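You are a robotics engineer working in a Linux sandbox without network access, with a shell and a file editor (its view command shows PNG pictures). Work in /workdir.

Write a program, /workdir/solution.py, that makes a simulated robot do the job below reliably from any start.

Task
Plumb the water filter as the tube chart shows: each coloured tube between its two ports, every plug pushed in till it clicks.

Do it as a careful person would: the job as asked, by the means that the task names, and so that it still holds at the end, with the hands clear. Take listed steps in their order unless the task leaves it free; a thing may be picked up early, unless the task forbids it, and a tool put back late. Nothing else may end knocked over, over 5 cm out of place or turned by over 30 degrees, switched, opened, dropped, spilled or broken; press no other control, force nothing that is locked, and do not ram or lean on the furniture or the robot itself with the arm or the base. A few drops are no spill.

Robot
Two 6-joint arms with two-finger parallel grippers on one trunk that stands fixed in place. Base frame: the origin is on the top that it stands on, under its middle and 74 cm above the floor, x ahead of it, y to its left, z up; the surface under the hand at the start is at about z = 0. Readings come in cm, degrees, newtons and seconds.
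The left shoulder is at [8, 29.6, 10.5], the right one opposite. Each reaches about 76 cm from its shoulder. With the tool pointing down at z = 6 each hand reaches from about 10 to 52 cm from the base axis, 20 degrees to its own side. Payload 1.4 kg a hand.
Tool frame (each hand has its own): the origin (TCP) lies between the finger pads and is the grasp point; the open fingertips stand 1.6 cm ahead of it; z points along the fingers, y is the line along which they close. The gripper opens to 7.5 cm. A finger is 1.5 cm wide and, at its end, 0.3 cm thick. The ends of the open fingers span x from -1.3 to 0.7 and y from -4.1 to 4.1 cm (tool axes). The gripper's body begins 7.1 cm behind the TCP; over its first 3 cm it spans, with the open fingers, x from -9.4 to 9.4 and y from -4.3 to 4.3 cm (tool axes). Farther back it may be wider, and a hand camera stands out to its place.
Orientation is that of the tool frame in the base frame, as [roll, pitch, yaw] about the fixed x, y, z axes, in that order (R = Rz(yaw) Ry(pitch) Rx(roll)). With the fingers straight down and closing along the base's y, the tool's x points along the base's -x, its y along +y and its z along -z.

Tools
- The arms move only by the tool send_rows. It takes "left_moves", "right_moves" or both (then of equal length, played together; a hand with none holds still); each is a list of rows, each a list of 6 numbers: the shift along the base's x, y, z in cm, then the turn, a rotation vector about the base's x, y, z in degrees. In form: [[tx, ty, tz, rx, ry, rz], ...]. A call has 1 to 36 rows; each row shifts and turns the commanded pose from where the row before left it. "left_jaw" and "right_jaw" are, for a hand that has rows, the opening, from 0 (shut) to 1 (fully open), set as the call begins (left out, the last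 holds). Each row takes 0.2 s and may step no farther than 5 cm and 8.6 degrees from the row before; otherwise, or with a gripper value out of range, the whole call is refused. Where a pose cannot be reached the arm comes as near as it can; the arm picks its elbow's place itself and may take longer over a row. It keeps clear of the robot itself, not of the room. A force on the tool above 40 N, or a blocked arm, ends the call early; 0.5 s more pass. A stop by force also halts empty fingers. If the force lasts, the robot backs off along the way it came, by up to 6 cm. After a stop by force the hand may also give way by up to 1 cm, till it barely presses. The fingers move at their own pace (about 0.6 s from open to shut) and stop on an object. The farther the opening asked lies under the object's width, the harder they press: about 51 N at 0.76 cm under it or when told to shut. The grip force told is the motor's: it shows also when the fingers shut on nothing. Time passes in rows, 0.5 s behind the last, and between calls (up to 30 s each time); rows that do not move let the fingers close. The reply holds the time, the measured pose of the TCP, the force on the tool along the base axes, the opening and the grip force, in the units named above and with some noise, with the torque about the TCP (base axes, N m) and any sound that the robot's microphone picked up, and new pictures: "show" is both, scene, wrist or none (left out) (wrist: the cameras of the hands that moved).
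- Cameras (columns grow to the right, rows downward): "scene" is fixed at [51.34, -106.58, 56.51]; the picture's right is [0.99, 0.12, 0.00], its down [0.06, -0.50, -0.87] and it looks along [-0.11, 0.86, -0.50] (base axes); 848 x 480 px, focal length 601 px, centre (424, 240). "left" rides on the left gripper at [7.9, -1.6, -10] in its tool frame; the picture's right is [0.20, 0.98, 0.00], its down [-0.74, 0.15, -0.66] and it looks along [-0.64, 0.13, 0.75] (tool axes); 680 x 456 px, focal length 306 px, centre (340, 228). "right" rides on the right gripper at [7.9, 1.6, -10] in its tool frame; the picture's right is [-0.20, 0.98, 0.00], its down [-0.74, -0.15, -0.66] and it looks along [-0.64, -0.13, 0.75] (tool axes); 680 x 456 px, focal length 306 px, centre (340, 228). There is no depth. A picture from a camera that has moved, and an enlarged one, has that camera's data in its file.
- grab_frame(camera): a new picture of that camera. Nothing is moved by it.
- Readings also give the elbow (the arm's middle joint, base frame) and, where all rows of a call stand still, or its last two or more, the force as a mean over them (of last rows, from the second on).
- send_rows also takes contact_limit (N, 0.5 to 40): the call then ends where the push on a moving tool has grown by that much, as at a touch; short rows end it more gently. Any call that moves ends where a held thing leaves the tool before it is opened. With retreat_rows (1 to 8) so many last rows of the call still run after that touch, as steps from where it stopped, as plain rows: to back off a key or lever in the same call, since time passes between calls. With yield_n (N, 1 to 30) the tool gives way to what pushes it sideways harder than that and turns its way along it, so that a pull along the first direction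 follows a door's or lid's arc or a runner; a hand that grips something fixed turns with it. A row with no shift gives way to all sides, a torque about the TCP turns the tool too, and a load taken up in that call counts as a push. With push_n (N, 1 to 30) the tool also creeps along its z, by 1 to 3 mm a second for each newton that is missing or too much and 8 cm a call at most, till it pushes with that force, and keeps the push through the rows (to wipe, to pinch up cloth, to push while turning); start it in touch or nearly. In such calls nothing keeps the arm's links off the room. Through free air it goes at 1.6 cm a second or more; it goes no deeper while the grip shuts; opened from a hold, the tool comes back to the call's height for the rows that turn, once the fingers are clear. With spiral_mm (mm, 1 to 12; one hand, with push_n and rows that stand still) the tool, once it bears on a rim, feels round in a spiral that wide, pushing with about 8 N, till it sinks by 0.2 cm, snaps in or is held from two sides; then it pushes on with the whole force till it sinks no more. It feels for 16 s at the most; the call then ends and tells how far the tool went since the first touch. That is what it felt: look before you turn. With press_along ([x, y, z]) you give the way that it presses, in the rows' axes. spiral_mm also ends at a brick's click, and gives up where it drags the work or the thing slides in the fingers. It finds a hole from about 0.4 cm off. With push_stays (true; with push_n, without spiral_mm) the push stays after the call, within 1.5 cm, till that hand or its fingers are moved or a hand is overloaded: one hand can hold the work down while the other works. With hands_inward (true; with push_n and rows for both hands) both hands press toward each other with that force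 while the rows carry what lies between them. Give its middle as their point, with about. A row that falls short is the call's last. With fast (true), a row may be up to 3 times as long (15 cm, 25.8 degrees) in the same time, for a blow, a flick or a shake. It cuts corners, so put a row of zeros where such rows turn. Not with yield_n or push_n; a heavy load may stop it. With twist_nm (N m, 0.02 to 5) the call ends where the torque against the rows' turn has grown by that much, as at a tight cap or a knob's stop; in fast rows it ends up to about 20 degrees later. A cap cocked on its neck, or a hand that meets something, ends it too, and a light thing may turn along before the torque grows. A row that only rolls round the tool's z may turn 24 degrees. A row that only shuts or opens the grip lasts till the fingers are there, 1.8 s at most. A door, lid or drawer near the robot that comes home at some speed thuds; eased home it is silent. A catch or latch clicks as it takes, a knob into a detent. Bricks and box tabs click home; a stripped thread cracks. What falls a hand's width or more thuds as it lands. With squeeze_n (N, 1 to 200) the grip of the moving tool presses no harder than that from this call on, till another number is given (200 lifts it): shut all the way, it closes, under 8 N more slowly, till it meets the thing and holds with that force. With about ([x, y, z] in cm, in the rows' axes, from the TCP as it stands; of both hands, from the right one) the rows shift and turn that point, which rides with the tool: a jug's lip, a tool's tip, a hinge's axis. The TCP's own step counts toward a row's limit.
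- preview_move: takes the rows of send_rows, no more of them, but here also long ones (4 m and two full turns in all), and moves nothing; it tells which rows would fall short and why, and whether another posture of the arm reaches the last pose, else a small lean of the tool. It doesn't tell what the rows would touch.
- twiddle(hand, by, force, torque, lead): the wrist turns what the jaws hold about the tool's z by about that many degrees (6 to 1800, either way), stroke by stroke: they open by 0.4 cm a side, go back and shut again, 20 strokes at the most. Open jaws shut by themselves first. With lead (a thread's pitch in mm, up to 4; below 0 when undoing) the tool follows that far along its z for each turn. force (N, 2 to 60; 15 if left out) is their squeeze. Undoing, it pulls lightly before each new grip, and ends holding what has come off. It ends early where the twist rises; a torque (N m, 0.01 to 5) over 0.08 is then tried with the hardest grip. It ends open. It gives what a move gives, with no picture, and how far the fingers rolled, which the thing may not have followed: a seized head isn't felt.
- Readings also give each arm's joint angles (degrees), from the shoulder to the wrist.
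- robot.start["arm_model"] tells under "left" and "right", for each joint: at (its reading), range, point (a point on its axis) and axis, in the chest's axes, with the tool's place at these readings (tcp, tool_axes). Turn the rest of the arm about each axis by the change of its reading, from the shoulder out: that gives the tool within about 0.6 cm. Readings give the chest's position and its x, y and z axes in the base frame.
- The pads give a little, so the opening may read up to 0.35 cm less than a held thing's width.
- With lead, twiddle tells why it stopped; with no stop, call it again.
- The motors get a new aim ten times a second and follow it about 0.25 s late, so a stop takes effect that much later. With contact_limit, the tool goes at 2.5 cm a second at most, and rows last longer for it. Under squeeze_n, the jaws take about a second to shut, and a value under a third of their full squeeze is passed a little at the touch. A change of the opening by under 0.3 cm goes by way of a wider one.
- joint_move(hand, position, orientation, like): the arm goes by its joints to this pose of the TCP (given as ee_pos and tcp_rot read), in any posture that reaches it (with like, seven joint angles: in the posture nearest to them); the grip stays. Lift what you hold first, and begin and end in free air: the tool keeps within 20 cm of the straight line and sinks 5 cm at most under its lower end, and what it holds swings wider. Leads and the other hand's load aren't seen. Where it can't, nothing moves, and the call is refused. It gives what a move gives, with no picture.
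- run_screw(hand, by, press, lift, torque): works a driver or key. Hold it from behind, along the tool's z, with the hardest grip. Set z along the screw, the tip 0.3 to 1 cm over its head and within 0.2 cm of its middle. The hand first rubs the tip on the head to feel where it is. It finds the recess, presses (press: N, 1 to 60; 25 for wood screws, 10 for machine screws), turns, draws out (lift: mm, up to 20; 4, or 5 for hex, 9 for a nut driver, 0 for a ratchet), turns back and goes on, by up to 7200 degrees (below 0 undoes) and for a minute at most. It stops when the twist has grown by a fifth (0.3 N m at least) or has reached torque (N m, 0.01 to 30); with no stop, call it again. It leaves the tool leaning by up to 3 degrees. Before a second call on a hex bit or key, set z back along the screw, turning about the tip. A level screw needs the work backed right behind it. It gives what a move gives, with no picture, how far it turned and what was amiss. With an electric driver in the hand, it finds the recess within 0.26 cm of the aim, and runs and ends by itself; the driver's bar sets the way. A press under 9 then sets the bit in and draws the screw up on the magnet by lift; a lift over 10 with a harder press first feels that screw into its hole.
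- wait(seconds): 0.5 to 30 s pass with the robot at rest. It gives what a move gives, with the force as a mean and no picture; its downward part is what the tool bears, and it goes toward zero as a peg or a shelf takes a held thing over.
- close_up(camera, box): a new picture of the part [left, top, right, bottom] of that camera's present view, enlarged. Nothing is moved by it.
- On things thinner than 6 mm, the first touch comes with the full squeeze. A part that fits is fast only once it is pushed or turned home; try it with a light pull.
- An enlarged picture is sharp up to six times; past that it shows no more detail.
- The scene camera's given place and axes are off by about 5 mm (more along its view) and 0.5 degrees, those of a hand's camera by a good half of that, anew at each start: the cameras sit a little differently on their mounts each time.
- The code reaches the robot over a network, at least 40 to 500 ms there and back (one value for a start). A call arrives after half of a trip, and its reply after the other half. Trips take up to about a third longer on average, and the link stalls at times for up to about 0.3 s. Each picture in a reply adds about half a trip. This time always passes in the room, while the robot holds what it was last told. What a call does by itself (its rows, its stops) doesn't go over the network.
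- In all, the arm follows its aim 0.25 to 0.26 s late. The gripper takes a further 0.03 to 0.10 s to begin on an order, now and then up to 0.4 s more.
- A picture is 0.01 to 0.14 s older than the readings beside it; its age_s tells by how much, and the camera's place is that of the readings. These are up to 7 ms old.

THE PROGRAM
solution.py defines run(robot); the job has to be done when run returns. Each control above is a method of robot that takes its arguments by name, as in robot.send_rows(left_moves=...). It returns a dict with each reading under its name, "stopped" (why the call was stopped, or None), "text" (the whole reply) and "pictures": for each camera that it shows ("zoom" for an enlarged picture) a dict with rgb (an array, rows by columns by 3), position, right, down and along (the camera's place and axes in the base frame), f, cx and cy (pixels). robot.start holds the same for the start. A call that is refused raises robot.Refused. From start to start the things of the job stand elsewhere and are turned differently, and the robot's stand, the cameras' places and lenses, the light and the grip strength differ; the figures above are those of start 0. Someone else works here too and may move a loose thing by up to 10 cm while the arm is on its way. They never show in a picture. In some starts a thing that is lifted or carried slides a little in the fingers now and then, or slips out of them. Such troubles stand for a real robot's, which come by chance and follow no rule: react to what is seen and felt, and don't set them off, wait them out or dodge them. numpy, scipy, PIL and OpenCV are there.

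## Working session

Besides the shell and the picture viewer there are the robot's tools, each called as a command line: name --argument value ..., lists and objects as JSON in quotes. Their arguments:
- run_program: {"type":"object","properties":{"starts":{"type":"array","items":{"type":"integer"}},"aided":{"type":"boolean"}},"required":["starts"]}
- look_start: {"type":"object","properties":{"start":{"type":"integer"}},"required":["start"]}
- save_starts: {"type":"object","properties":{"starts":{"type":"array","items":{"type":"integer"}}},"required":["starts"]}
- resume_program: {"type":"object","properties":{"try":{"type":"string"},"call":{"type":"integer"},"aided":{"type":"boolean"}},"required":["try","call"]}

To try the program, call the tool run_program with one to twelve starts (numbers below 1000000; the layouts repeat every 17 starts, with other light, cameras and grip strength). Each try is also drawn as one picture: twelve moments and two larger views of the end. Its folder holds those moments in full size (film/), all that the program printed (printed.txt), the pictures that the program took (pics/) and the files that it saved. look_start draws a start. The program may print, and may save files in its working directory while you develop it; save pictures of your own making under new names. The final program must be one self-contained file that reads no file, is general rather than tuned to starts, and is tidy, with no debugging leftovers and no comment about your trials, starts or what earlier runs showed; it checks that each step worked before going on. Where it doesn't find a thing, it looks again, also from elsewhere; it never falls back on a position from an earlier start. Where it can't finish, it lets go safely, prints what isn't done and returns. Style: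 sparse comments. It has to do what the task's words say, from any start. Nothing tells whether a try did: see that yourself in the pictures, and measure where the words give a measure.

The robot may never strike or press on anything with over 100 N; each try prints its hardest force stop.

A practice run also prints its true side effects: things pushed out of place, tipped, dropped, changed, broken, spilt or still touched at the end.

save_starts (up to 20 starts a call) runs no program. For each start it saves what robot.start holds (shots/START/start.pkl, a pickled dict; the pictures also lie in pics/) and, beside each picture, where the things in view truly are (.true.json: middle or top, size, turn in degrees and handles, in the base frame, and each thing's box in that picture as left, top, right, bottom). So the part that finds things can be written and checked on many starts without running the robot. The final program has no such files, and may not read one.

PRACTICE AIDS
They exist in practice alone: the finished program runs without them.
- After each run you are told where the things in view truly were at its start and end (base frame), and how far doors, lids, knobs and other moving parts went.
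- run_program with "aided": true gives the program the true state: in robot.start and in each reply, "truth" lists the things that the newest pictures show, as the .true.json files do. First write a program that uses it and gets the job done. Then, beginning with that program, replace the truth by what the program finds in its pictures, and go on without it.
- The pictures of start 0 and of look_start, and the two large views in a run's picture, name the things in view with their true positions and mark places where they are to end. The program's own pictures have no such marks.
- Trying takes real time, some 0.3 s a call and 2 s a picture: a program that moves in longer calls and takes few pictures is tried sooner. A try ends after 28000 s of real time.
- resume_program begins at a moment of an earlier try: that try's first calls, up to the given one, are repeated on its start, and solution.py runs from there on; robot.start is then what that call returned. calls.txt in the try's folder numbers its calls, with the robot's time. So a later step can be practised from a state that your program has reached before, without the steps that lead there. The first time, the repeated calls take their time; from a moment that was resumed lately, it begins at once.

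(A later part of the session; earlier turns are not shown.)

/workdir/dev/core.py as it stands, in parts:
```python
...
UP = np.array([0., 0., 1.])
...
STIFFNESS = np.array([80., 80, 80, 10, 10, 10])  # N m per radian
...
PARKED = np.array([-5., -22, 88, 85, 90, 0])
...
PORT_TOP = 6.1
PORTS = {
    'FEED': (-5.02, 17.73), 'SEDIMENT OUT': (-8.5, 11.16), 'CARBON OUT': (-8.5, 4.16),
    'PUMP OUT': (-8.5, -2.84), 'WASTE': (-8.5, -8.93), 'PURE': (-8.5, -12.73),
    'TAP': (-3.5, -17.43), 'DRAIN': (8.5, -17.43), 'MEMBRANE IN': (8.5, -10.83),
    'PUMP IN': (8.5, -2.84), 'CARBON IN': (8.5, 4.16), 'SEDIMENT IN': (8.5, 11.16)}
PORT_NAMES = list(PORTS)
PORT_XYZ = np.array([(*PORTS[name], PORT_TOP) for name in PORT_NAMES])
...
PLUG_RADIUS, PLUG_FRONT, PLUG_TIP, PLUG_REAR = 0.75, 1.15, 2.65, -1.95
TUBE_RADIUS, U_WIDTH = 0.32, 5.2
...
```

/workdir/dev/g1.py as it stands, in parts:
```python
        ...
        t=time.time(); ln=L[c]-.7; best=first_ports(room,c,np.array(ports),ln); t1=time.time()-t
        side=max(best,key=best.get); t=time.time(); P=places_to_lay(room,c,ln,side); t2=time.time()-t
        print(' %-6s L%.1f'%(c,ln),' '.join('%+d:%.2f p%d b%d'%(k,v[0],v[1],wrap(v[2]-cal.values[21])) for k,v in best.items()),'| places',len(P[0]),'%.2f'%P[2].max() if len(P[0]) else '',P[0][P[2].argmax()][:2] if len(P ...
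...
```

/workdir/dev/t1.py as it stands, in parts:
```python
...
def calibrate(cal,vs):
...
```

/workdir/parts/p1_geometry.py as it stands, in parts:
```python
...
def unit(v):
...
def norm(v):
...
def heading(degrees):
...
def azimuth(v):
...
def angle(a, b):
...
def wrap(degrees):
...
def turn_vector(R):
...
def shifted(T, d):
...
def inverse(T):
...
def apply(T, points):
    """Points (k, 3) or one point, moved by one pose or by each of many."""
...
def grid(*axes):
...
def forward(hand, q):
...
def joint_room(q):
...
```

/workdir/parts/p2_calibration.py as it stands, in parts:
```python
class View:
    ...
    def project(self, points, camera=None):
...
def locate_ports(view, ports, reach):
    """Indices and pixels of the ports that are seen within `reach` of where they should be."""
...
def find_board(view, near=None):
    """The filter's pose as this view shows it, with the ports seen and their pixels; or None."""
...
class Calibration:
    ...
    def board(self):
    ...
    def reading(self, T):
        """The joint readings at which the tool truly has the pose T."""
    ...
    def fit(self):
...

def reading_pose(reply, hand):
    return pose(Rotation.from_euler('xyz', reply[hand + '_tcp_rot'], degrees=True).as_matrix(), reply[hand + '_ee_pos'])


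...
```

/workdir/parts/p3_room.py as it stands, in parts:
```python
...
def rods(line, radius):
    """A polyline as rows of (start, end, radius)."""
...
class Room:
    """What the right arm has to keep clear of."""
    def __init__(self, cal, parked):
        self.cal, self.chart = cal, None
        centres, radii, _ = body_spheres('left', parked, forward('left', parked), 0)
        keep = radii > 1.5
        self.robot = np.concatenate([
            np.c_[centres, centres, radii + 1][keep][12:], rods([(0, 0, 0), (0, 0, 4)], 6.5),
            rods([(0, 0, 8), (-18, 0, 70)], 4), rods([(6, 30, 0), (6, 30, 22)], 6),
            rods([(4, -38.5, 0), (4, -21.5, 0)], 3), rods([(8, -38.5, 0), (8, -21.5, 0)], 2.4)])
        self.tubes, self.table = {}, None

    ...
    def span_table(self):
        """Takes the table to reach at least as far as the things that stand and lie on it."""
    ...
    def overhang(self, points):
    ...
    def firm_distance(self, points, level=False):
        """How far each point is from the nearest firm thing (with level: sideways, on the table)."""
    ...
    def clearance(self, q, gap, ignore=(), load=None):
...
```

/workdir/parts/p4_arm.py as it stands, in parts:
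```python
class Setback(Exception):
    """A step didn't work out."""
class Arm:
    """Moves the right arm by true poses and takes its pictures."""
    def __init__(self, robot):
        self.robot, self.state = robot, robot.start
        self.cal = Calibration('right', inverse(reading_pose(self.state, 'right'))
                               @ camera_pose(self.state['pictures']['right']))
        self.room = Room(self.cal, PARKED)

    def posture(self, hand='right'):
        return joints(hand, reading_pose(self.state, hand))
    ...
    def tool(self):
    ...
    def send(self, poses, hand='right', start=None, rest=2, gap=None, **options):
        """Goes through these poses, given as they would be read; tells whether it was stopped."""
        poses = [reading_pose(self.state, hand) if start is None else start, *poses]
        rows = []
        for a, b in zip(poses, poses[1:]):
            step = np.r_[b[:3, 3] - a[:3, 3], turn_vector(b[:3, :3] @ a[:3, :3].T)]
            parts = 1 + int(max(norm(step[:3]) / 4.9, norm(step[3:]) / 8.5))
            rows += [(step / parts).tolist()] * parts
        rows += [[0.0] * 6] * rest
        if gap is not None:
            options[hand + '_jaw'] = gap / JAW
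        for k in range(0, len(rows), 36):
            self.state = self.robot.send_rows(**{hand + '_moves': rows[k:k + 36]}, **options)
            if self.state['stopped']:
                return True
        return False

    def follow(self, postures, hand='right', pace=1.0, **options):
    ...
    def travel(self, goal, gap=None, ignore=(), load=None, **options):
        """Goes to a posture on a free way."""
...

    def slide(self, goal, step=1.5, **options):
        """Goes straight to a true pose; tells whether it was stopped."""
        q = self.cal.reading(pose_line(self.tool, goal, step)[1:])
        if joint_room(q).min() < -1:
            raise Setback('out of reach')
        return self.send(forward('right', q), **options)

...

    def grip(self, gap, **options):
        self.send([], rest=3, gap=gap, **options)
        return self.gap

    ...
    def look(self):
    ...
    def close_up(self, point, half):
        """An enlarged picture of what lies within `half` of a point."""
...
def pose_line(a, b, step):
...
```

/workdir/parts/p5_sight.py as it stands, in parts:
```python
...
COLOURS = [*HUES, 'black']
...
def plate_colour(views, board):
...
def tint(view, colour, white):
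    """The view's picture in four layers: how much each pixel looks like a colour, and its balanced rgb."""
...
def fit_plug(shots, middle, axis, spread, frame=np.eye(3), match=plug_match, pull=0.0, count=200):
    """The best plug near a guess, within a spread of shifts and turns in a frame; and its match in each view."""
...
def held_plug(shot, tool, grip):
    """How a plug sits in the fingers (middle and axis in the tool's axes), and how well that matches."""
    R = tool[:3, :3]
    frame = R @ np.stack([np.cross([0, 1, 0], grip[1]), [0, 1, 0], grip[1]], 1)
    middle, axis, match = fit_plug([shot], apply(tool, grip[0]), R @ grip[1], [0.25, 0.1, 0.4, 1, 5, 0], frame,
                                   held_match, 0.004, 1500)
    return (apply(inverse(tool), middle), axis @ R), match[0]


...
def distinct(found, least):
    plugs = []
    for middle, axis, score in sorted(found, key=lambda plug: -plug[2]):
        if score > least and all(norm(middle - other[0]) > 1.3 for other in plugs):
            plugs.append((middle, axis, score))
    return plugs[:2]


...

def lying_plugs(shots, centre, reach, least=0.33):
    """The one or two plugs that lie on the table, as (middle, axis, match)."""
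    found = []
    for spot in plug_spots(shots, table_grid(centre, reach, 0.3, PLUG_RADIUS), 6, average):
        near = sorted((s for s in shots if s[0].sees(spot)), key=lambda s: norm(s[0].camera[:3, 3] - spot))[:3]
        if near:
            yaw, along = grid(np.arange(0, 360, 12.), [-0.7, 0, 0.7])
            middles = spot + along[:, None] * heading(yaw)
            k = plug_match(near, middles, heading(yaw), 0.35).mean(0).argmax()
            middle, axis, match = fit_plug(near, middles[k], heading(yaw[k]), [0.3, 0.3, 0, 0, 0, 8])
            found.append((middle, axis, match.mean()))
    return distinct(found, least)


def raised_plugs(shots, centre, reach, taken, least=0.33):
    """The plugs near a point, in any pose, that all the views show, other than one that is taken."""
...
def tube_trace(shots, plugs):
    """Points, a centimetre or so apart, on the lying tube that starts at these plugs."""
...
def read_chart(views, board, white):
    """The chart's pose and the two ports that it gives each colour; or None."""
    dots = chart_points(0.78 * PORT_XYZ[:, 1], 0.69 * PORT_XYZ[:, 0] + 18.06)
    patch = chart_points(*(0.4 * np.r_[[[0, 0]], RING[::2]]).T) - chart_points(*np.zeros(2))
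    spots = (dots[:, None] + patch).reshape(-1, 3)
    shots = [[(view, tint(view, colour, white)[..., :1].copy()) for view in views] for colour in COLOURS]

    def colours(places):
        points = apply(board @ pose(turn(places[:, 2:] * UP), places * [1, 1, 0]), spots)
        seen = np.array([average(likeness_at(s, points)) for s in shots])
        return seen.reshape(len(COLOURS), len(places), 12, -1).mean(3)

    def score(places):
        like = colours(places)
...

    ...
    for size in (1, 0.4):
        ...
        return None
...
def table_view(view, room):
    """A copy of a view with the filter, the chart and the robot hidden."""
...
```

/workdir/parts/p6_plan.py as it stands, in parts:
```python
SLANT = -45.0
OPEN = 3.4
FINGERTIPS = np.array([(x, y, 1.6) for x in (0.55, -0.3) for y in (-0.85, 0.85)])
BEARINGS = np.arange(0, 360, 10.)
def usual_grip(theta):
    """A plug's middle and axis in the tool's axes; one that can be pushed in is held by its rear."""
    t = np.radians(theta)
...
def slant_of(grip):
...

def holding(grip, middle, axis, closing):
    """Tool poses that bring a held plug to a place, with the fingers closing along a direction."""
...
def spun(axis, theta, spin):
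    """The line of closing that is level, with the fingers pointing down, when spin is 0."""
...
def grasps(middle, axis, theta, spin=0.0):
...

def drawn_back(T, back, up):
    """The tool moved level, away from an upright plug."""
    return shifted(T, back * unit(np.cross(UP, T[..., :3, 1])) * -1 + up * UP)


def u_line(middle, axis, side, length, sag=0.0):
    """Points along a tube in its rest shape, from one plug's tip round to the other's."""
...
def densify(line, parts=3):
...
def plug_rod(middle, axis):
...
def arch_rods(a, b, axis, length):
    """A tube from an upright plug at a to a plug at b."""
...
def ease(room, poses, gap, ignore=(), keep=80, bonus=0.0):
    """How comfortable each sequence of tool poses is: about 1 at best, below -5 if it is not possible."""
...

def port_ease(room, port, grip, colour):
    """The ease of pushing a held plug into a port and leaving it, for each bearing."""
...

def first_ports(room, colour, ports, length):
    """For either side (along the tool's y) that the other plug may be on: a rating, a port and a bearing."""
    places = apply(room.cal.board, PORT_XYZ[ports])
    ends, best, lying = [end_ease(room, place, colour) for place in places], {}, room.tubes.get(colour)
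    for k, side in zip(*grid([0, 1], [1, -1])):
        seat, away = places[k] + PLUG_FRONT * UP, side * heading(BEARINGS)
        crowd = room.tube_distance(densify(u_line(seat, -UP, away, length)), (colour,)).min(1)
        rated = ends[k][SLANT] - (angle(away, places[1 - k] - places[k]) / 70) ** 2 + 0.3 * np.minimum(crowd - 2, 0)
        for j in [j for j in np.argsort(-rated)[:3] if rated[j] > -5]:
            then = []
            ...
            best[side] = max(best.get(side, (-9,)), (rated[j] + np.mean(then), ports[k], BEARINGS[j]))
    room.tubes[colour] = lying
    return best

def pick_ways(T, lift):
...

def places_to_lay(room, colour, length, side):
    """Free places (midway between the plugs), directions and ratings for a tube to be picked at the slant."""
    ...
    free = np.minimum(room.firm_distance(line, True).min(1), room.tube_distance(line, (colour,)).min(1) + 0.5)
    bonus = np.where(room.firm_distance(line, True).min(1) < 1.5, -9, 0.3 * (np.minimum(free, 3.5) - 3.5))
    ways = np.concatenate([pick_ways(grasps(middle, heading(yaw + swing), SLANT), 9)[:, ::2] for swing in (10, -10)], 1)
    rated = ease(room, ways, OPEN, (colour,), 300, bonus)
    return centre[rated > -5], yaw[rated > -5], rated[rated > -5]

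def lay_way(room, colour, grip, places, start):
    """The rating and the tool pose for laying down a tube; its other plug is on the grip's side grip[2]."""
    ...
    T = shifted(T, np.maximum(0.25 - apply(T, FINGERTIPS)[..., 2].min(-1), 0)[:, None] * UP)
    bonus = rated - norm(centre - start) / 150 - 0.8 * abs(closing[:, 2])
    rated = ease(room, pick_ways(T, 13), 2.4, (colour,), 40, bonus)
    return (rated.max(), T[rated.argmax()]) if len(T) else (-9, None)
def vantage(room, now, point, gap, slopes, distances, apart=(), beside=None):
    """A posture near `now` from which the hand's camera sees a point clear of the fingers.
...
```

View /workdir/pics/a.png

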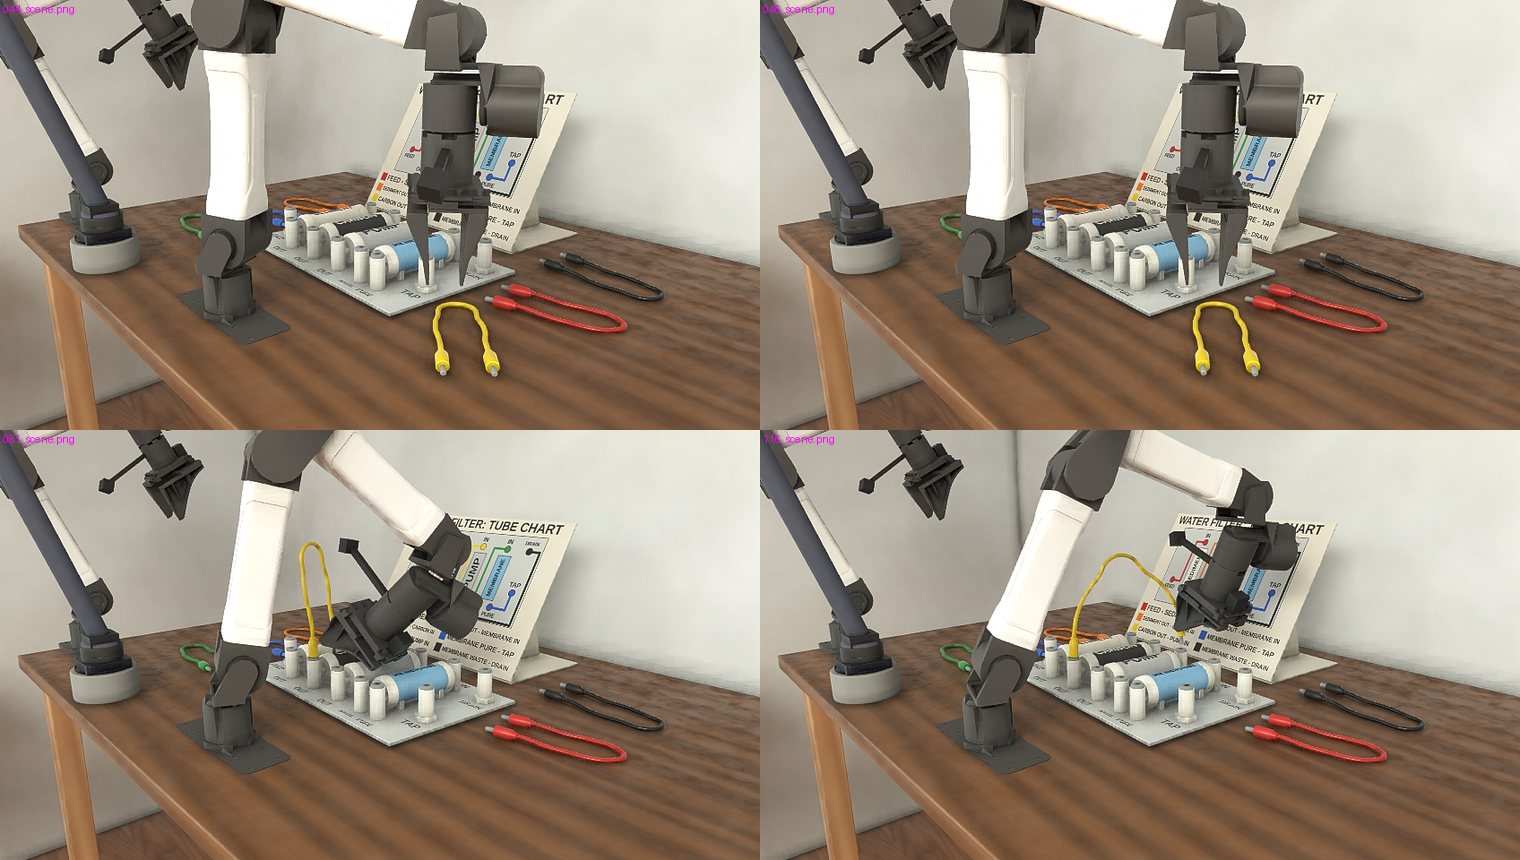

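```bash
cd /workdir; python3 - <<'E'
p='parts/p6_plan.py'; s=open(p).read()
s=s.replace('''def drawn_back(T, back, up):
    """The tool moved level, away from an upright plug."""
    return shifted(T, back * unit(np.cross(UP, T[..., :3, 1])) * -1 + up * UP)
''','''def drawn_back(T, axis, back, up):
    """The tool moved away from a plug, across its axis."""
    return shifted(T, back * np.cross(axis, T[..., :3, 1]) + up * UP)
''')
old=s[s.index("def port_ease("):s.index("def first_ports(")]
new='''def port_ease(room, port, grip, colour, hover):
    """The ease of pushing a held plug into a port and leaving it, for each bearing."""
    seated = holding(grip, port + PLUG_FRONT * UP, -UP, heading(BEARINGS))
    poses = [seated, shifted(seated, (hover + STEM) * UP), drawn_back(seated, -UP, 4, 1)]
    return ease(room, np.stack(poses, 1), 2.2, (colour,))


def second_grasp(room, plug, ends):
    """The best way to take a hanging plug to a port, whose ease is given for each slant.

    Gives its rating, the slant and spin of the grasp, and the bearing at the port.
    """
    theta, spin = grid(list(ends), BEARINGS)
    T = grasps(plug[0], plug[1], theta, spin)
    twist = abs(wrap(azimuth(T[:, :3, 1])[:, None] - BEARINGS))
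    then = np.array([ends[t] for t in theta]) - (twist / 90) ** 2
    poses = [T, drawn_back(T, plug[1], 2.5, 0.5), drawn_back(T, plug[1], 5, 1), shifted(T, lift_of(plug))]
    rated = ease(room, np.stack(poses, 1), OPEN, keep=100, bonus=then.max(1) - abs(theta + 30) / 100)
    k = rated.argmax()
    return rated[k], theta[k], spin[k], BEARINGS[then[k].argmax()]


def lift_of(plug):
    return max(PORT_TOP + PLUG_TIP + 1.2 - plug[0][2], 0.8) * UP


def end_ease(room, port, colour):
    return {theta: port_ease(room, port, usual_grip(theta), colour, LOW) for theta in np.arange(-45, -14, 5.)}


'''
s=s.replace(old,new)
s=s.replace("""    ends, best, lying = [end_ease(room, place, colour) for place in places], {}, room.tubes.get(colour)
""","""    ends, best, before = [end_ease(room, place, colour) for place in places], {}, dict(room.tubes)
""")
s=s.replace("""        rated = ends[k][SLANT] - (angle(away, places[1 - k] - places[k]) / 70) ** 2 + 0.3 * np.minimum(crowd - 2, 0)
""","""        rated = (port_ease(room, places[k], usual_grip(SLANT), colour, HIGH) + 0.3 * np.minimum(crowd - 2, 0)
                 - (angle(away, places[1 - k] - places[k]) / 70) ** 2)
""")
s=s.replace("    room.tubes[colour] = lying\n","    room.tubes = before\n")
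s=s.replace("SLANT = -45.0\nOPEN = 3.4\n","SLANT = np.float64(-45)\nOPEN = 3.4\nHIGH, LOW = 3.5, 0.8  # how far over its port a first and a second plug arrive\nSTEM = PLUG_TIP - PLUG_FRONT\n")
s=s.replace("def places_to_lay(room, colour, length, side):","def places_to_lay(room, colour, length, side, start):")
s=s.replace("""    bonus = np.where(room.firm_distance(line, True).min(1) < 1.5, -9, 0.3 * (np.minimum(free, 3.5) - 3.5))
""","""    bonus = np.where(room.firm_distance(line, True).min(1) < 1.5, -9, 0.3 * (np.minimum(free, 3.5) - 3.5))
    bonus -= (norm(centre - start) + norm(centre - room.cal.board[:3, 3])) / 150
""")
s=s.replace("def lay_way(room, colour, grip, places, start):","def lay_way(room, colour, grip, places):")
s=s.replace("    bonus = rated - norm(centre - start) / 150 - 0.8 * abs(closing[:, 2])\n    rated = ease(room, pick_ways(T, 13), 2.4, (colour,), 40, bonus)","    rated = ease(room, pick_ways(T, LIFT), 2.4, (colour,), 40, rated - 0.8 * abs(closing[:, 2]))")
s=s.replace("OPEN = 3.4\n","OPEN, LIFT = 3.4, 12.0\n")
s=s.replace('''def places_to_lay(''','''def finger_room(plug, closing, others):
    """The opening and the sideways shift that keep the fingers off other plugs."""
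    sides = np.full(2, OPEN / 2)
    for other in others:
        offset = other[0] - plug[0]
        if abs(offset @ plug[1]) < 2.6:
            k = int(offset @ closing > 0)
            sides[k] = np.clip(abs(offset @ closing) / 2 - 0.15, 0.85, sides[k])
    return sides.sum(), (sides[1] - sides[0]) / 2 * closing


def places_to_lay(''')
open(p,'w').write(s)

p='parts/p3_room.py'; s=open(p).read()
s=s.replace("rods([(4, -38.5, 0), (4, -21.5, 0)], 3), rods([(8, -38.5, 0), (8, -21.5, 0)], 2.4)])","*[rods([(x, y - 8.5, -1), (x, y + 8.5, -1)], 2.6) for x in (4, 7.5) for y in (-30, 30)]])")
open(p,'w').write(s)

p='parts/p4_arm.py'; s=open(p).read()
s=s.replace("""        self.room = Room(self.cal, PARKED)
""","""        self.room = Room(self.cal, PARKED)
        self.clicks = 0
""")
s=s.replace("""            if self.state['stopped']:
                return True""","""            self.clicks += any(line.startswith('heard') and 'snap' in line for line in self.state['text'].splitlines())
            if self.state['stopped']:
                return True""")
old=s[s.index("    def slide(self"):s.index("    def grip(self")]
new='''    def slide(self, *goals, step=1.5, **options):
        """Goes straight through true poses."""
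        lines = [pose_line(a, b, step)[1:] for a, b in zip((self.tool, *goals), goals)]
        q = self.cal.reading(np.concatenate(lines))
        if joint_room(q).min() < -4:
            raise Setback('a pose is out of reach')
        if self.send(forward('right', q), **options):
            raise Setback('the hand was stopped')

    def settle(self, goal, point=(0, 0, 0), tries=4):
        """Works off what the soft joints leave over at a point of the tool."""
        for _ in range(tries):
            if norm((apply(self.tool, point) - apply(goal, point)) * [1, 1, 0.5]) < 0.1:
                break
            self.slide(goal)

    def lean(self, q, point, first, last):
        """Changes the force that a point of the tool puts on a firm thing, by the joints' springs."""
        forces = np.linspace(first, last, 2 + int(norm(last - first) / 3.5))
        levers = (apply(forward('right', q + 0.01 * np.eye(6)), point) - apply(forward('right', q), point)) / np.radians(1)
        aims = forward('right', q + np.degrees(forces @ levers.T / STIFFNESS))
        return self.send(aims[1:], start=aims[0])

    def relax(self, point):
        """Takes back the push that a search has left on the tool."""
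        for _ in range(2):
            force = np.array(self.state.get('right_mean force', self.state['right_wrist_force']))
            if norm(force) > 5:
                self.lean(self.posture(), point, -force, 0 * force)

'''
s=s.replace(old,new)
open(p,'w').write(s)
E
cat > parts/p7_job.py <<'E'
SURVEY = np.array([(-10, -15, 92, 85, 130, -95), (25, -15, 92, 85, 135, -100), (45, -5, 85, 85, 130, -95),
                   (0, -25, 105, 84, 90, 0), (-50, -15, 92, 85, 45, 100), (-20, -15, 92, 85, 50, 95),
                   (15, -15, 92, 85, 45, 100)], float)


class Tube:
    def __init__(self, colour, ports):
        self.colour, self.ports, self.seated = colour, ports, []
        self.length = 16.0
        self.place = None
        self.plan = None
        self.misses = 0


class Job:
    def __init__(self, robot):
        self.arm = Arm(robot)
        self.room, self.cal = self.arm.room, self.arm.cal
        self.white, self.tubes = None, []
        self.held = None  # the plug's middle and axis in the tool's axes, and the side of the other plug
        self.taken_at = None

    def port(self, index):
        return apply(self.cal.board, PORT_XYZ[index])

    def shots(self, tube, views):
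        return [(view, tint(view, tube.colour, self.white)) for view in views]

    def survey(self):
        """Parks the left arm, and finds the filter, the chart and the tubes."""
        arm, views, chart = self.arm, [], None
        left, right = arm.posture('left'), arm.posture()
        arm.follow([left, np.r_[left[0], -15, 110, 80, 90, 0], PARKED], 'left')
        arm.follow([right, np.r_[right[0], -20, 100, 82, 90, 0]], gap=0)
        for swing in (0, 12, -12):
            for q in SURVEY + [swing, 0, 0, 0, 0, 0]:
                if arm.follow([arm.posture(), q]):
                    raise Setback('the arm was stopped while looking round')
                views.append(arm.look())
            if calibrate(self.cal, views):
                self.white = plate_colour(views, self.cal.board)
                chart = read_chart(views, self.cal.board, self.white)
            if chart:
                break
        else:
            raise Setback('the filter and its chart could not be made out')
        self.room.chart = chart[0]
        self.tubes = sorted((Tube(*item) for item in chart[1].items()), key=lambda tube: -PORT_XYZ[tube.ports, 1].sum())
        views = [table_view(view, self.room) for view in views]
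        for tube in self.tubes:
            shots = self.shots(tube, views)
            plugs = lying_plugs(shots, self.cal.board[:3, 3], 54)
            if plugs:
                self.note_lying(tube, plugs, tube_trace(shots, plugs))
                reach = norm(self.room.tubes[tube.colour][:, :3] - plugs[0][0]).max()
                tube.length = reach - 0.7 if 9 < reach < 20 else tube.length
        self.room.span_table()

    def note_lying(self, tube, plugs, trace=()):
        tube.place = np.mean([plug[0] for plug in plugs], 0)
        parts = [plug_rod(*plug[:2]) for plug in plugs]
        if len(trace):
            parts.append(np.c_[trace, trace, np.full(len(trace), 0.5)])
        else:
            parts += [rods([middle, middle - tube.length * axis], 0.5) for middle, axis, _ in plugs]
        self.room.tubes[tube.colour] = np.concatenate(parts)

    def look_at(self, point, slopes, distances, apart=(), beside=None):
        arm = self.arm
        arm.travel(vantage(self.room, arm.posture(), point, arm.gap, slopes, distances, apart, beside))
        return self.align(arm.look())

    def align(self, view):
        """Betters the calibration by the empty ports that a view shows."""
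        empty = np.setdiff1d(np.arange(len(PORTS)), [k for tube in self.tubes for k in tube.seated]).astype(int)
        found, pixels = locate_ports(view, self.port(empty), 0.5)
        if len(found) >= 2:
            self.cal.note(view, empty[found], pixels)
            self.cal.fit()
            view.camera = self.cal.tool(view.q) @ self.cal.mount
        return view

    def search_spots(self, tube):
        x, y = grid(np.arange(-10, 80, 18.), np.arange(-80, 40, 18.))
        spots = np.stack([x, y, np.full_like(x, 2)], 1)
        spots = spots[(self.room.overhang(spots) < 8) & (self.room.firm_distance(spots) > 0)]
        if tube.place is None:
            return spots
        return np.r_[[tube.place], spots[np.argsort(norm(spots - tube.place))]]

    def find_free(self, tube):
        """The plugs of a tube that is in no port: where it was last, or else anywhere on the table."""
        for k, spot in enumerate(self.search_spots(tube)):
            try:
                view = self.look_at(spot, (0., 15, 30), (30, 36) if k else (22, 26, 30))
                shots = self.shots(tube, [table_view(view, self.room)])
                plugs = lying_plugs(shots, spot, 20)
                if plugs and (k or len(plugs) < 2 or norm(plugs[0][0] - spot) > 7):
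                    spot = plugs[0][0]
                    view = self.look_at(spot, (0., 15, 30), (22, 26, 30))
                    shots = self.shots(tube, [table_view(view, self.room)])
                    plugs = lying_plugs(shots, spot, 16)
                if plugs and tube.misses < 2:
                    self.note_lying(tube, plugs, tube_trace(shots, plugs))
                    return plugs
                if plugs or self.room.firm_distance(spot, True) < 8:
                    plugs = self.find_raised(tube, plugs[0][0] if plugs else spot * [1, 1, 0] + 4 * UP, 14, views=[view])
                if plugs:
                    self.note_lying(tube, plugs)
                    return plugs
            except Setback:
                continue
        raise Setback('it is nowhere to be seen')

    def find_raised(self, tube, spot, reach, taken=None, views=()):
        """The plugs near a spot in any pose, from two views or more."""
        views = list(views)
        while len(views) < 4:
            eyes = [view.camera[:3, 3] for view in views]
            views.append(self.look_at(spot, (35., 47, 60), np.array([2.2, 2.6, 3.1]) * min(reach, 11), eyes, taken))
            if len(views) > 1:
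                plugs = raised_plugs(self.shots(tube, views), spot, reach, taken)
                if plugs and plugs[0][2] > (0.5 if tube.colour == 'black' else 0.62):
                    return plugs
        return []

    def take(self, tube, plug, theta, spin, hangs, others=()):
        """Closes the fingers on a plug, after a last look at it from near by."""
        arm, (middle, axis) = self.arm, plug[:2]
        closing = spun(axis, theta, spin)
        gap, shift = finger_room(plug, closing, others)
        T = shifted(grasps(middle, axis, theta, spin), shift)
        near = drawn_back(T, axis, 5, 1) if hangs else shifted(T, 5 * UP)
        arm.travel(self.cal.reading(near), gap)
        view = arm.look()
        steep = angle(view.camera[:3, 3] - middle, -axis) > 40
        frame = np.stack([axis, closing, np.cross(axis, closing)], 1)
        spread = [0.05, 0.15, 0.15, 0, 0, 0] if hangs else [0.35 if steep else 0.05, 0.35, 0, 0, 0, 4]
        *seen, match = fit_plug(self.shots(tube, [view]), middle, axis, spread, frame)
        if match[0] > 0.35 and not hangs:
            middle, axis = seen
            T = shifted(grasps(middle, axis, theta, spin), shift)
        elif match[0] < 0.3 and tube.misses % 2 == 0:
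            raise Setback('its plug is not where it was')
        arm.slide(T if hangs else shifted(T, 0.7 * UP))
        arm.settle(T, usual_grip(theta)[0], 3)
        self.taken_at = arm.tool
        if not 1.1 < arm.grip(0) < 1.6:
            raise Setback('the fingers missed its plug')
        side = np.sign((others[0][0] - middle) @ closing) if len(others) else 1
        self.held = (*grip_of(arm.tool, middle, axis), side)

    def load(self, tube):
        """The points that a carried tube fills, for poses of the tool."""
        middle, axis, side = self.held

        def points(tool):
            return densify(u_line(apply(tool, middle), tool[:, :3, :3] @ axis, side * tool[:, :3, 1], tube.length, 0.45), 2)

        return points

    def still_holds(self):
        if not 1.05 < self.arm.gap < 1.6:
            raise Setback('it slipped from the fingers')

    def lift(self, tube, height):
        self.arm.slide(shifted(self.arm.tool, height * UP), step=2)
        self.room.tubes.pop(tube.colour, None)
        self.still_holds()

    def lay_down(self, tube, T):
        arm = self.arm
        arm.travel(self.cal.reading(shifted(T, LIFT * UP)), load=self.load(tube))
        self.still_holds()
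        arm.slide(shifted(T, 0.6 * UP))
        arm.settle(T, tries=2)
        middle, axis, side = self.held
        middle, axis = apply(T, middle), unit(T[:3, :3] @ axis * [1, 1, 0])
        self.note_lying(tube, [(middle + k * side * U_WIDTH * T[:3, 1], axis, 1) for k in (0, 1)])
        arm.grip(2.6)
        self.held = None
        arm.slide(shifted(T, 6 * UP), step=2)

    def places(self, tube, start):
        return places_to_lay(self.room, tube.colour, tube.length, max(tube.plan, key=tube.plan.get), start)

    def first_plug(self, tube):
        """Takes a plug of a free tube to its port, or else lays the tube so that this can be done."""
        room, colour = self.room, tube.colour
        plugs = self.find_free(tube)
        tube.plan = tube.plan or first_ports(room, colour, tube.ports, tube.length)
        if not tube.plan:
            raise Setback('its ports are out of reach')
        direct, indirect, top = [], [], max(tube.plan.values())[0]
        theta, spin = grid(np.r_[np.arange(-130, -14, 5.), np.arange(60, 136, 5.)], np.arange(-180, 180, 15.))
        for plug in plugs:
            others = [other for other in plugs if other is not plug] or [(room.tubes[colour][:, :3].mean(0),)]
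            sides = np.sign(spun(plug[1], theta, spin) @ (others[0][0] - plug[0]))
            T = grasps(plug[0], plug[1], theta, spin)
            askew = abs(T[:, 2, 1]) + np.maximum(T[:, 2, 2] + 0.3, 0)
            bonus = -2 * askew - abs(abs(theta) - 90) / 150 + 0.1 * min(plug[2] - 0.6, 0)
            for k in np.flatnonzero((theta == SLANT) & (askew < 0.01)):
                if sides[k] in tube.plan and tube.plan[sides[k]][0] > top - 0.45:
                    rating = ease(room, pick_ways(T[k:k + 1], 9), OPEN, (colour,))[0]
                    direct.append((rating, plug, theta[k], spin[k], False, others))
            rated = ease(room, pick_ways(T, LIFT), OPEN, (colour,), 60, bonus)
            for part in (theta > 0, theta < -75, (theta < 0) & (theta >= -75)):
                k = np.where(part, rated, -99).argmax()
                indirect.append((rated[k], (*usual_grip(theta[k]), sides[k]), (plug, theta[k], spin[k], False, others)))
        if direct and max(way[0] for way in direct) > 0:
            self.take(tube, *max(direct, key=lambda way: way[0])[1:])
            self.lift(tube, 9)
            _, port, bearing = tube.plan[self.held[2]]
            self.arm.travel(self.cal.reading(self.over(port, bearing, HIGH)), load=self.load(tube))
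            self.seat(tube, port, bearing)
            return
        places = self.places(tube, tube.place)
        ways = [(rating + lay_way(room, colour, grip, places)[0], how) for rating, grip, how in indirect if rating > -5]
        if not ways or max(way[0] for way in ways) < -5:
            raise Setback('it lies out of reach')
        self.take(tube, *max(ways, key=lambda way: way[0])[1])
        self.lift(tube, LIFT)
        self.put_back(tube, places)

    def put_back(self, tube, places):
        rating, T = lay_way(self.room, tube.colour, self.held, places)
        if rating < -5:
            raise Setback('there is no place to lay it')
        self.lay_down(tube, T)

    def second_plug(self, tube):
        arm, room = self.arm, self.room
        seat, port = self.port(tube.seated[0]) + PLUG_FRONT * UP, np.setdiff1d(tube.ports, tube.seated)[0]
        plugs = self.find_raised(tube, tube.place, 8, seat) or self.find_raised(tube, seat, 24, seat)
        if not plugs:
            raise Setback('its second plug is not to be seen')
        plug = plugs[0]
        tube.place = plug[0]
        room.tubes[tube.colour] = arch_rods(seat, plug[0], plug[1], tube.length)
        rating, theta, spin, bearing = second_grasp(room, plug, end_ease(room, self.port(port), tube.colour))
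        if rating < -5:
            raise Setback('its second plug is out of reach')
        self.take(tube, plug, theta, spin, True)
        arm.slide(shifted(arm.tool, lift_of(plug)), self.over(port, bearing, LOW + 0.4))
        self.seat(tube, port, bearing)

    def over(self, port, bearing, height):
        """The tool's pose with the held plug upright and its tip this high over a port."""
        return holding(self.held, self.port(port) + (PLUG_TIP + height) * UP, -UP, heading(bearing))

    def tip(self):
        return self.held[0] + PLUG_TIP * self.held[1]

    def depth(self, port):
        return (self.port(port) - apply(self.arm.tool, self.tip()))[2]

    def measure_grip(self, tube):
        view = self.arm.close_up(apply(self.arm.tool, self.held[0]), 2.2)
        view.hidden[:] = 0
        grip, match = held_plug(self.shots(tube, [view])[0], self.cal.tool(view.q), self.held)
        self.held = (*grip, self.held[2])

    def seat(self, tube, port, bearing):
        """Feels the held plug into a port, pushes it home and lets go."""
        arm = self.arm
        for attempt in range(3):
            self.still_holds()
            self.align(arm.look())
            self.measure_grip(tube)
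            arm.slide(self.over(port, bearing, 0.7))
            arm.settle(self.over(port, bearing, 0.6), self.tip())
            arm.clicks = 0
            arm.send([], rest=3, push_n=14, press_along=[0, 0, -1], spiral_mm=4 + attempt)
            arm.relax(self.tip())
            self.still_holds()
            if self.depth(port) > 0.5 and self.push_home(port, bearing):
                break
            arm.slide(shifted(arm.tool, (self.depth(port) + 1) * UP))
        else:
            raise Setback('its plug would not go in')
        arm.grip(3.0)
        seat = self.port(port) + PLUG_FRONT * UP
        if tube.seated:
            other = self.port(tube.seated[0]) + PLUG_FRONT * UP
        else:
            other = tube.place = seat + 4.6 * self.held[2] * heading(bearing) - 0.5 * UP
        tube.seated.append(port)
        tube.misses, self.held = 0, None
        self.room.tubes[tube.colour] = arch_rods(seat, other, -UP, tube.length)
        arm.slide(drawn_back(arm.tool, -UP, 4, 1))

    def push_home(self, port, bearing):
        """Pushes a plug whose stem is in its port till it clicks, and tries it with a light pull."""
        arm = self.arm
        for force in (24, 30):
            q, tip = arm.posture(), self.tip()
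            arm.lean(q, tip, 0 * UP, -force * UP)
            pushed = self.depth(port)
            pull = 6 if arm.clicks else 0 if force < 30 else 12
            arm.lean(q, tip, -force * UP, pull * UP)
            if pull:
                holds = pushed - self.depth(port) < 1.1
                arm.lean(q, tip, pull * UP, 0 * UP)
                return holds
            self.take_anew(port, bearing)
        return False

    def take_anew(self, port, bearing):
        """Lets a plug that stands askew in its port right itself, and grips it again."""
        arm, middle = self.arm, self.port(port) + (PLUG_TIP - 1.05) * UP
        grip = usual_grip(slant_of(self.held))
        arm.relax(self.tip())
        arm.grip(2.2)
        arm.settle(holding(grip, middle, -UP, heading(bearing)), grip[0], 3)
        arm.grip(0)
        self.still_holds()
        self.held = (*grip_of(arm.tool, middle, -UP), self.held[2])

    def let_go(self, tube):
        """Puts down what the hand holds and gets the hand clear."""
        arm = self.arm
        try:
            if self.held is not None and arm.gap > 0.4:
                if tube.seated:
                    arm.slide(shifted(arm.tool, UP), shifted(self.taken_at, (arm.tool[2, 3] - self.taken_at[2, 3]) * UP),
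                              self.taken_at)
                else:
                    self.put_back(tube, self.places(tube, arm.tool[:3, 3]))
                    return
        except Setback:
            pass
        if self.held is not None:
            tube.place = tube.place if tube.seated else arm.tool[:3, 3] * [1, 1, 0] + PLUG_RADIUS * UP
        self.held = None
        arm.grip(3.0)
        arm.back_off()

    def step(self, tube):
        try:
            self.second_plug(tube) if tube.seated else self.first_plug(tube)
        except Setback as setback:
            print(f'{tube.colour} tube: {setback}')
            tube.misses += 1
            self.let_go(tube)

    def inspect(self):
        """Looks over the filter, and takes ports that are empty off the list of those done."""
        for y in (10, -10):
            view = self.look_at(apply(self.cal.board, [0, y, PORT_TOP]), (15., 30, 45), (30, 36))
            empty = locate_ports(view, self.port(np.arange(len(PORTS))), 0.3)[0]
            for tube in self.tubes:
                if set(tube.seated) & set(empty):
                    print(f'{tube.colour} tube: a plug has come out')
                    tube.seated = [port for port in tube.seated if port not in empty]
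                    tube.place = self.port(tube.seated[0] if tube.seated else tube.ports[0])

    def plumb(self):
        for _ in range(2):
            for tube in self.tubes:
                tube.misses, steps = 0, 0
                while len(tube.seated) < 2 and tube.misses < 6 and steps < 14:
                    self.step(tube)
                    steps += 1
            self.inspect()
            if all(len(tube.seated) == 2 for tube in self.tubes):
                return


def run(robot):
    job = Job(robot)
    try:
        job.survey()
        job.plumb()
    except (Setback, robot.Refused) as setback:
        print(f'Stopped: {setback}')
    for tube in job.tubes:
        missing = [PORT_NAMES[port] for port in tube.ports if port not in tube.seated]
        if missing:
            print(f'Not done: the {tube.colour} tube is not plugged into {" and ".join(missing)}')
    if job.tubes and all(len(tube.seated) == 2 for tube in job.tubes):
        print('All tubes are plugged in.')
E
python3 - <<'E'
p='/workdir/parts/p6_plan.py'; s=open(p).read()
s=s.replace('''def holding(''','''def grip_of(tool, middle, axis):
    """How the fingers hold a plug that they have closed on."""
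    return apply(inverse(tool), middle) * [1, 0, 1], unit(axis @ tool[:3, :3] * [1, 0, 1])


def holding(''',1)
open(p,'w').write(s)
p='/workdir/parts/p2_calibration.py'; s=open(p).read()
s=s.replace('''def reading_pose(''','''def calibrate(cal, views):
    """Fits a calibration to the ports in the first views; tells whether enough of them were seen."""
    boards = sorted(((find_board(view), view) for view in views), key=lambda item: -len(item[0][1]) if item[0] else 0)
    if not boards[0][0] or len(boards[0][0][1]) < 6:
        return False
    board, cal.sightings = boards[0][0][0], []
    cal.values[19:] = board[0, 3], board[1, 3], azimuth(board[:3, 0])
    for seen, view in boards:
        if seen and len(seen[1]) >= 5 and norm(seen[0][:3, 3] - board[:3, 3]) < 6:
            cal.note(view, *seen[1:])
    for reach in (0.8, 0.4, None):
        cal.fit()
        for view in views:
            view.camera = cal.tool(view.q) @ cal.mount
        if reach:
            sightings = [(view, *locate_ports(view, apply(cal.board, PORT_XYZ), reach)) for view in views]
            sightings = [sighting for sighting in sightings if len(sighting[1]) >= 2]
            if len(sightings) < 4:
                return False
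            cal.sightings = []
            for sighting in sightings:
                cal.note(*sighting)
    return True


def reading_pose(''',1)
open(p,'w').write(s)
p='/workdir/parts/p4_arm.py'; s=open(p).read()
s=s.replace('''    def grip(self''','''    def back_off(self):
        """Takes a short step to where the hand has the most room."""
        here = self.tool
        steps = np.array([back * here[:3, k] + up * UP for k in (0, 2) for back in (0, -2, -4) for up in (0, 2, 4)])
        q = self.cal.reading(shifted(here, steps))
        best = (np.minimum(self.room.clearance(q, self.gap), 2.5) - 0.1 * norm(steps)).argmax()
        if joint_room(q[best]) > 0:
            self.send(forward('right', q[best:best + 1]))

    def grip(self''')
open(p,'w').write(s)
p='/workdir/parts/p5_sight.py'; s=open(p).read()
s=s.replace("""        if score > least and all(norm(middle - other[0]) > 1.3 for other in plugs):""","""        if score > least and all(1.3 < norm(middle - other[0]) < 20 and score > 0.7 * other[2] for other in plugs):""")
s=s.replace("def lying_plugs(shots, centre, reach, least=0.33):","def lying_plugs(shots, centre, reach, least=0.45):")
s=s.replace("""    shots = [[(view, tint(view, colour, white)[..., :1].copy()) for view in views] for colour in COLOURS]
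""","""    views = [view for view in views if apply(inverse(board), view.camera[:3, 3])[0] < 15]
    shots = [[(view, tint(view, colour, white)[..., :1].copy()) for view in views] for colour in COLOURS]
""")
s=s.replace("[0.25, 0.1, 0.4, 1, 5, 0], frame,\n                                   held_match, 0.004, 1500)","[0.15, 0.08, 0.25, 0.5, 2.5, 0], frame,\n                                   held_match, 0.01, 1000)")
open(p,'w').write(s)
E
cat > dev/wrap.py <<'E'
# ---- development wrapper ----
import pickle, time, os, json, traceback, functools
np.set_printoptions(precision=2, suppress=True, linewidth=220)
LOG = open('log.txt', 'w', buffering=1)
class Rec:
    def __init__(s, rb, n=0): s.rb, s.start, s.n, s.Refused, s.t, s.truth, s.keep = rb, rb.start, n, rb.Refused, 0, None, []
    def __getattr__(s, name):
        def f(**k):
            s.n += 1; r = getattr(s.rb, name)(**k); s.t = r.get('time', s.t); s.truth = r.get('truth', s.truth) if r.get('pictures') else s.truth
            extra = [l[:150] for l in r.get('text', '').split('\n') if not l.startswith(('left_', 'right_', 'chest', 'time', 'right joints', 'left joints'))]
            if name == 'send_rows':
                rows = k.get('right_moves', k.get('left_moves'))
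                s.keep.append((s.n, k, {a: b for a, b in r.items() if a not in ('pictures', 'truth')}))
                if extra or r['stopped']: say('   !', r['stopped'], extra, 'F', r['right_wrist_force'], 'at', r['right_ee_pos'])
            return r
        return f
R = None; DEPTH = [0]; DATA = []
def say(*a): print('%4d %4.0f' % (R.n, R.t), ' ' * DEPTH[0], *a, file=LOG)
def short(v):
    if isinstance(v, Tube): return v.colour
    if isinstance(v, (View, Room)): return '.'
    if isinstance(v, np.ndarray): return str(v[:3, 3] if v.shape == (4, 4) else v) if v.size <= 16 else 'arr%s' % (v.shape,)
    if isinstance(v, (list, tuple)): return '(' + ' '.join(short(k) for k in v[:6]) + ')'
    if isinstance(v, dict): return '{' + ' '.join('%s:%s' % (a, short(b)) for a, b in list(v.items())[:2]) + '}'
    if isinstance(v, (float, np.floating)): return '%.2f' % v
    return str(v)[:20]
def spy(owner, name, args=True, after=None):
    f = getattr(owner, name) if isinstance(owner, type) else owner[name]
    @functools.wraps(f)
    def g(*a, **k):
        t = time.process_time()
        if args == 'pre': say('>', name, short(a[1:]))
        DEPTH[0] += 1
        try: r = f(*a, **k)
        except Setback as e: DEPTH[0] -= 1; say('x', name, e); raise
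        DEPTH[0] -= 1
        t = time.process_time() - t
        if args != 'pre' or r is not None or after: say('<', name, short(a[1:]) if args is True else '', '=', short(r), after(a, r) if after else '', '[%.1fs]' % t if t > .5 else '')
        return r
    setattr(owner, name, g) if isinstance(owner, type) else owner.__setitem__(name, g)
def true_plugs(colour):
    T = R.truth
    if T is None: return ''
    T = T['things'] if isinstance(T, dict) else T
    return ' '.join('%s y%.0f t%s' % (t['centre'], t['yaw'], t.get('tilt')) for t in T if t['name'] == colour + ' tube plug')
def keep_view(a, r):
    v = copy.copy(r); v.rgb = v.hidden = None; DATA.append(('view', R.n, v, JOB.cal.tool(r.q), r.hidden.any(), R.truth)); r.n = R.n
    return ''
def note(kind):
    def f(a, r):
        shots = a[0] if isinstance(a[0], list) else [a[0]]
        DATA.append((kind, R.n, [(getattr(v, 'n', None), v.camera) for v, _ in shots], CUR[0], a[1:], r, R.truth)); return true_plugs(CUR[0])
    return f
CUR = [None]
def install():
    G = globals()
    for n in ('find_free', 'find_raised', 'take', 'lay_down', 'seat', 'take_anew', 'let_go', 'inspect', 'lift'): spy(Job, n, 'pre')
    spy(Job, 'push_home', False, lambda a, r: 'depth %.2f' % a[0].depth(a[1]))
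    spy(Job, 'measure_grip', False, lambda a, r: 'theta %.1f' % slant_of(a[0].held))
    spy(Job, 'depth', False, lambda a, r: 'off %s F %s w %s' % ((apply(a[0].arm.tool, a[0].tip()) - a[0].port(a[1]))[:2], a[0].arm.state.get('right_mean force'), a[0].arm.gap))
    spy(Arm, 'settle', False, lambda a, r: 'err %s rot %s' % (apply(a[0].tool, a[2] if len(a) > 2 else [0, 0, 0]) - apply(a[1], a[2] if len(a) > 2 else [0, 0, 0]), turn_vector(a[0].tool[:3, :3] @ a[1][:3, :3].T)))
    spy(Arm, 'grip'); spy(Arm, 'travel', True, lambda a, r: 'err %s' % (a[0].posture() - a[1]))
    f = Arm.view
    def view(s, p): r = f(s, p); keep_view(None, r); return r
    Arm.view = view
    spy(Calibration, 'note', False, lambda a, r: '%s err %.1f' % (a[2], abs(a[1].project(apply(a[0].board, PORT_XYZ[a[2]])) - a[3]).max()))
    for n in ('lying_plugs', 'raised_plugs'): spy(G, n, False, note(n))
    spy(G, 'held_plug', True, note('held_plug'))
    for n in ('first_ports', 'read_chart', 'finger_room'): spy(G, n, False)
    spy(G, 'calibrate', False, lambda a, r: a[0].values)
    ff = G['fit_plug']
    def fp(*a, **k):
        r = ff(*a, **k)
        if len(a) == 5: say('confirm', short(r), 'from', short(a[1:3]), true_plugs(CUR[0])); note('confirm')(a, r)
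        return r
    G['fit_plug'] = fp
    st = Job.step
    def step(s, tube):
        CUR[0] = tube.colour; say('== step', tube.colour, tube.seated, 'cpu %.0f' % time.process_time())
        rb, state = s.arm.robot, s.arm.state; s.arm.robot = None
        pickle.dump(_plain(s, rb), open('state_%d.pkl' % R.n, 'wb')); s.arm.robot = rb
        st(s, tube)
    Job.step = step
def _plain(j, rb):
    return dict(white=j.white, tubes=[vars(t) for t in j.tubes], cal=vars(j.cal), room={k: v for k, v in vars(j.room).items() if k not in ('cal', 'robot')}, start={k: v for k, v in rb.start.items()})
_run = run; _Job = Job.__init__; JOB = None
def run(robot):
    global R
    resume = json.load(open('/workdir/dev/resume.json')) if os.path.exists('/workdir/dev/resume.json') else None
    R = Rec(robot, resume['call'] if resume else 0); install()
    def init(s, rb):
        global JOB
        JOB = s
        if not resume: return _Job(s, rb)
        S = pickle.load(open('/workdir/runs/%s/state_%d.pkl' % (resume['try'], resume['call']), 'rb')); now = rb.start; rb.start = S['start']; _Job(s, rb)
        s.arm.state = now if 'right_ee_pos' in now else rb.wait(seconds=.5)
        s.white = S['white']; vars(s.cal).update(S['cal']); vars(s.room).update(S['room'])
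        for d in S['tubes']: t = Tube(d['colour'], d['ports']); vars(t).update(d); t.plan = None; s.tubes.append(t)
        s.survey = lambda: None
        if resume.get('only'): s.plumb = lambda: [s.step(t) for t in s.tubes if t.colour in resume['only'] for _ in range(resume.get('steps', 6)) if len(t.seated) < 2]
    Job.__init__ = init
    try: _run(R)
    except Exception: traceback.print_exc(file=LOG); print(traceback.format_exc()[-600:])
    finally:
        for d in DATA:
            if d[0] == 'view': d[2].__class__ = type('V', (), {}); 
        pickle.dump(dict(data=[(d[0], d[1], vars(d[2]), *d[3:]) if d[0] == 'view' else d for d in DATA], rows=R.keep, white=JOB.white, values=JOB.cal.values), open('data.pkl', 'wb'))
        print('time %.0f calls %d cpu %.0f' % (R.t, R.n, time.process_time()))
E
cd dev; python3 build.py wrap.py; python3 -m pyflakes ../solution.py 2>&1 | head; sed -i 's/P=places_to_lay(room,c,ln,side)/P=places_to_lay(room,c,ln,side,W[s][2][c][0][0][0])/' g1.py; python3 g1.py 0 2 6
```

```text
python3.13: No module named pyflakes
start 0
 red    L14.3 +1:2.19 p0 b-23 -1:2.10 p11 b-23 | places 277 0.69 [ 60.  -47.5] 310.0 7.5s 2.0s
 orange L15.6 +1:0.27 p10 b-173 -1:0.93 p10 b-23 | places 247 0.72 [22.5 15. ] 20.0 3.5s 1.7s
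 yellow L15.9 +1:0.62 p9 b156 -1:0.97 p9 b-63 | places 293 0.76 [ 47.5 -45. ] 40.0 2.7s 1.4s
 green  L16.3 +1:1.57 p3 b-73 -1:2.22 p8 b-53 | places 276 0.53 [ 25. -50.] 340.0 5.3s 1.0s
 black  L16.3 +1:2.11 p7 b156 -1:1.80 p7 b-63 | places 299 0.74 [ 57.5 -35. ] 40.0 3.6s 0.8s
 blue   L9.2 +1:2.66 p5 b-83 -1:2.13 p6 b-73 | places 220 0.75 [12.5  5. ] 100.0 4.0s 1.0s
start 2
 red    L14.4 +1:2.53 p0 b12 -1:2.10 p11 b2 | places 291 0.79 [ 40. -55.] 0.0 4.7s 2.4s
 orange L15.3 +1:2.19 p1 b12 -1:2.00 p10 b-17 | places 283 0.67 [52.5 10. ] 50.0 5.0s 2.3s
 yellow L16.2 +1:2.55 p2 b-17 -1:1.87 p9 b-17 | places 300 0.77 [ 20.  -52.5] 340.0 4.9s 1.8s
 green  L15.6 +1:2.61 p3 b-37 -1:2.27 p8 b-37 | places 296 0.78 [20.   2.5] 50.0 5.3s 1.6s
 black  L16.4 +1:2.10 p4 b-57 -1:2.45 p7 b-37 | places 295 0.77 [ 55. -50.] 30.0 4.5s 1.4s
 blue   L9.8 +1:2.89 p5 b-67 -1:2.01 p6 b-47 | places 271 0.81 [37.5  2.5] 0.0 4.9s 1.0s
start 6
 red    L14.4 +1:2.56 p0 b-27 -1:2.21 p11 b-27 | places 300 0.71 [ 42.5 -40. ] 0.0 3.4s 2.3s
 orange L15.6 +1:2.55 p1 b-37 -1:1.51 p1 b-157 | places 291 0.77 [32.5 17.5] 10.0 2.6s 2.1s
 yellow L15.9 +1:2.40 p2 b-47 -1:1.17 p2 b-177 | places 300 0.79 [ 57.5 -40. ] 30.0 2.0s 1.8s
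 green  L16.5 +1:2.33 p3 b-57 -1:1.89 p8 b-57 | places 288 0.76 [ 12.5 -10. ] 110.0 1.8s 1.2s
 black  L16.5 +1:1.53 p4 b-67 -1:0.43 p4 b162 | places 300 0.70 [ 60.  -37.5] 30.0 1.4s 1.1s
 blue   L10.4 +1:2.74 p5 b-67 -1:2.21 p6 b-67 | places 252 0.82 [22.5  5. ] 30.0 1.4s 1.0s
```

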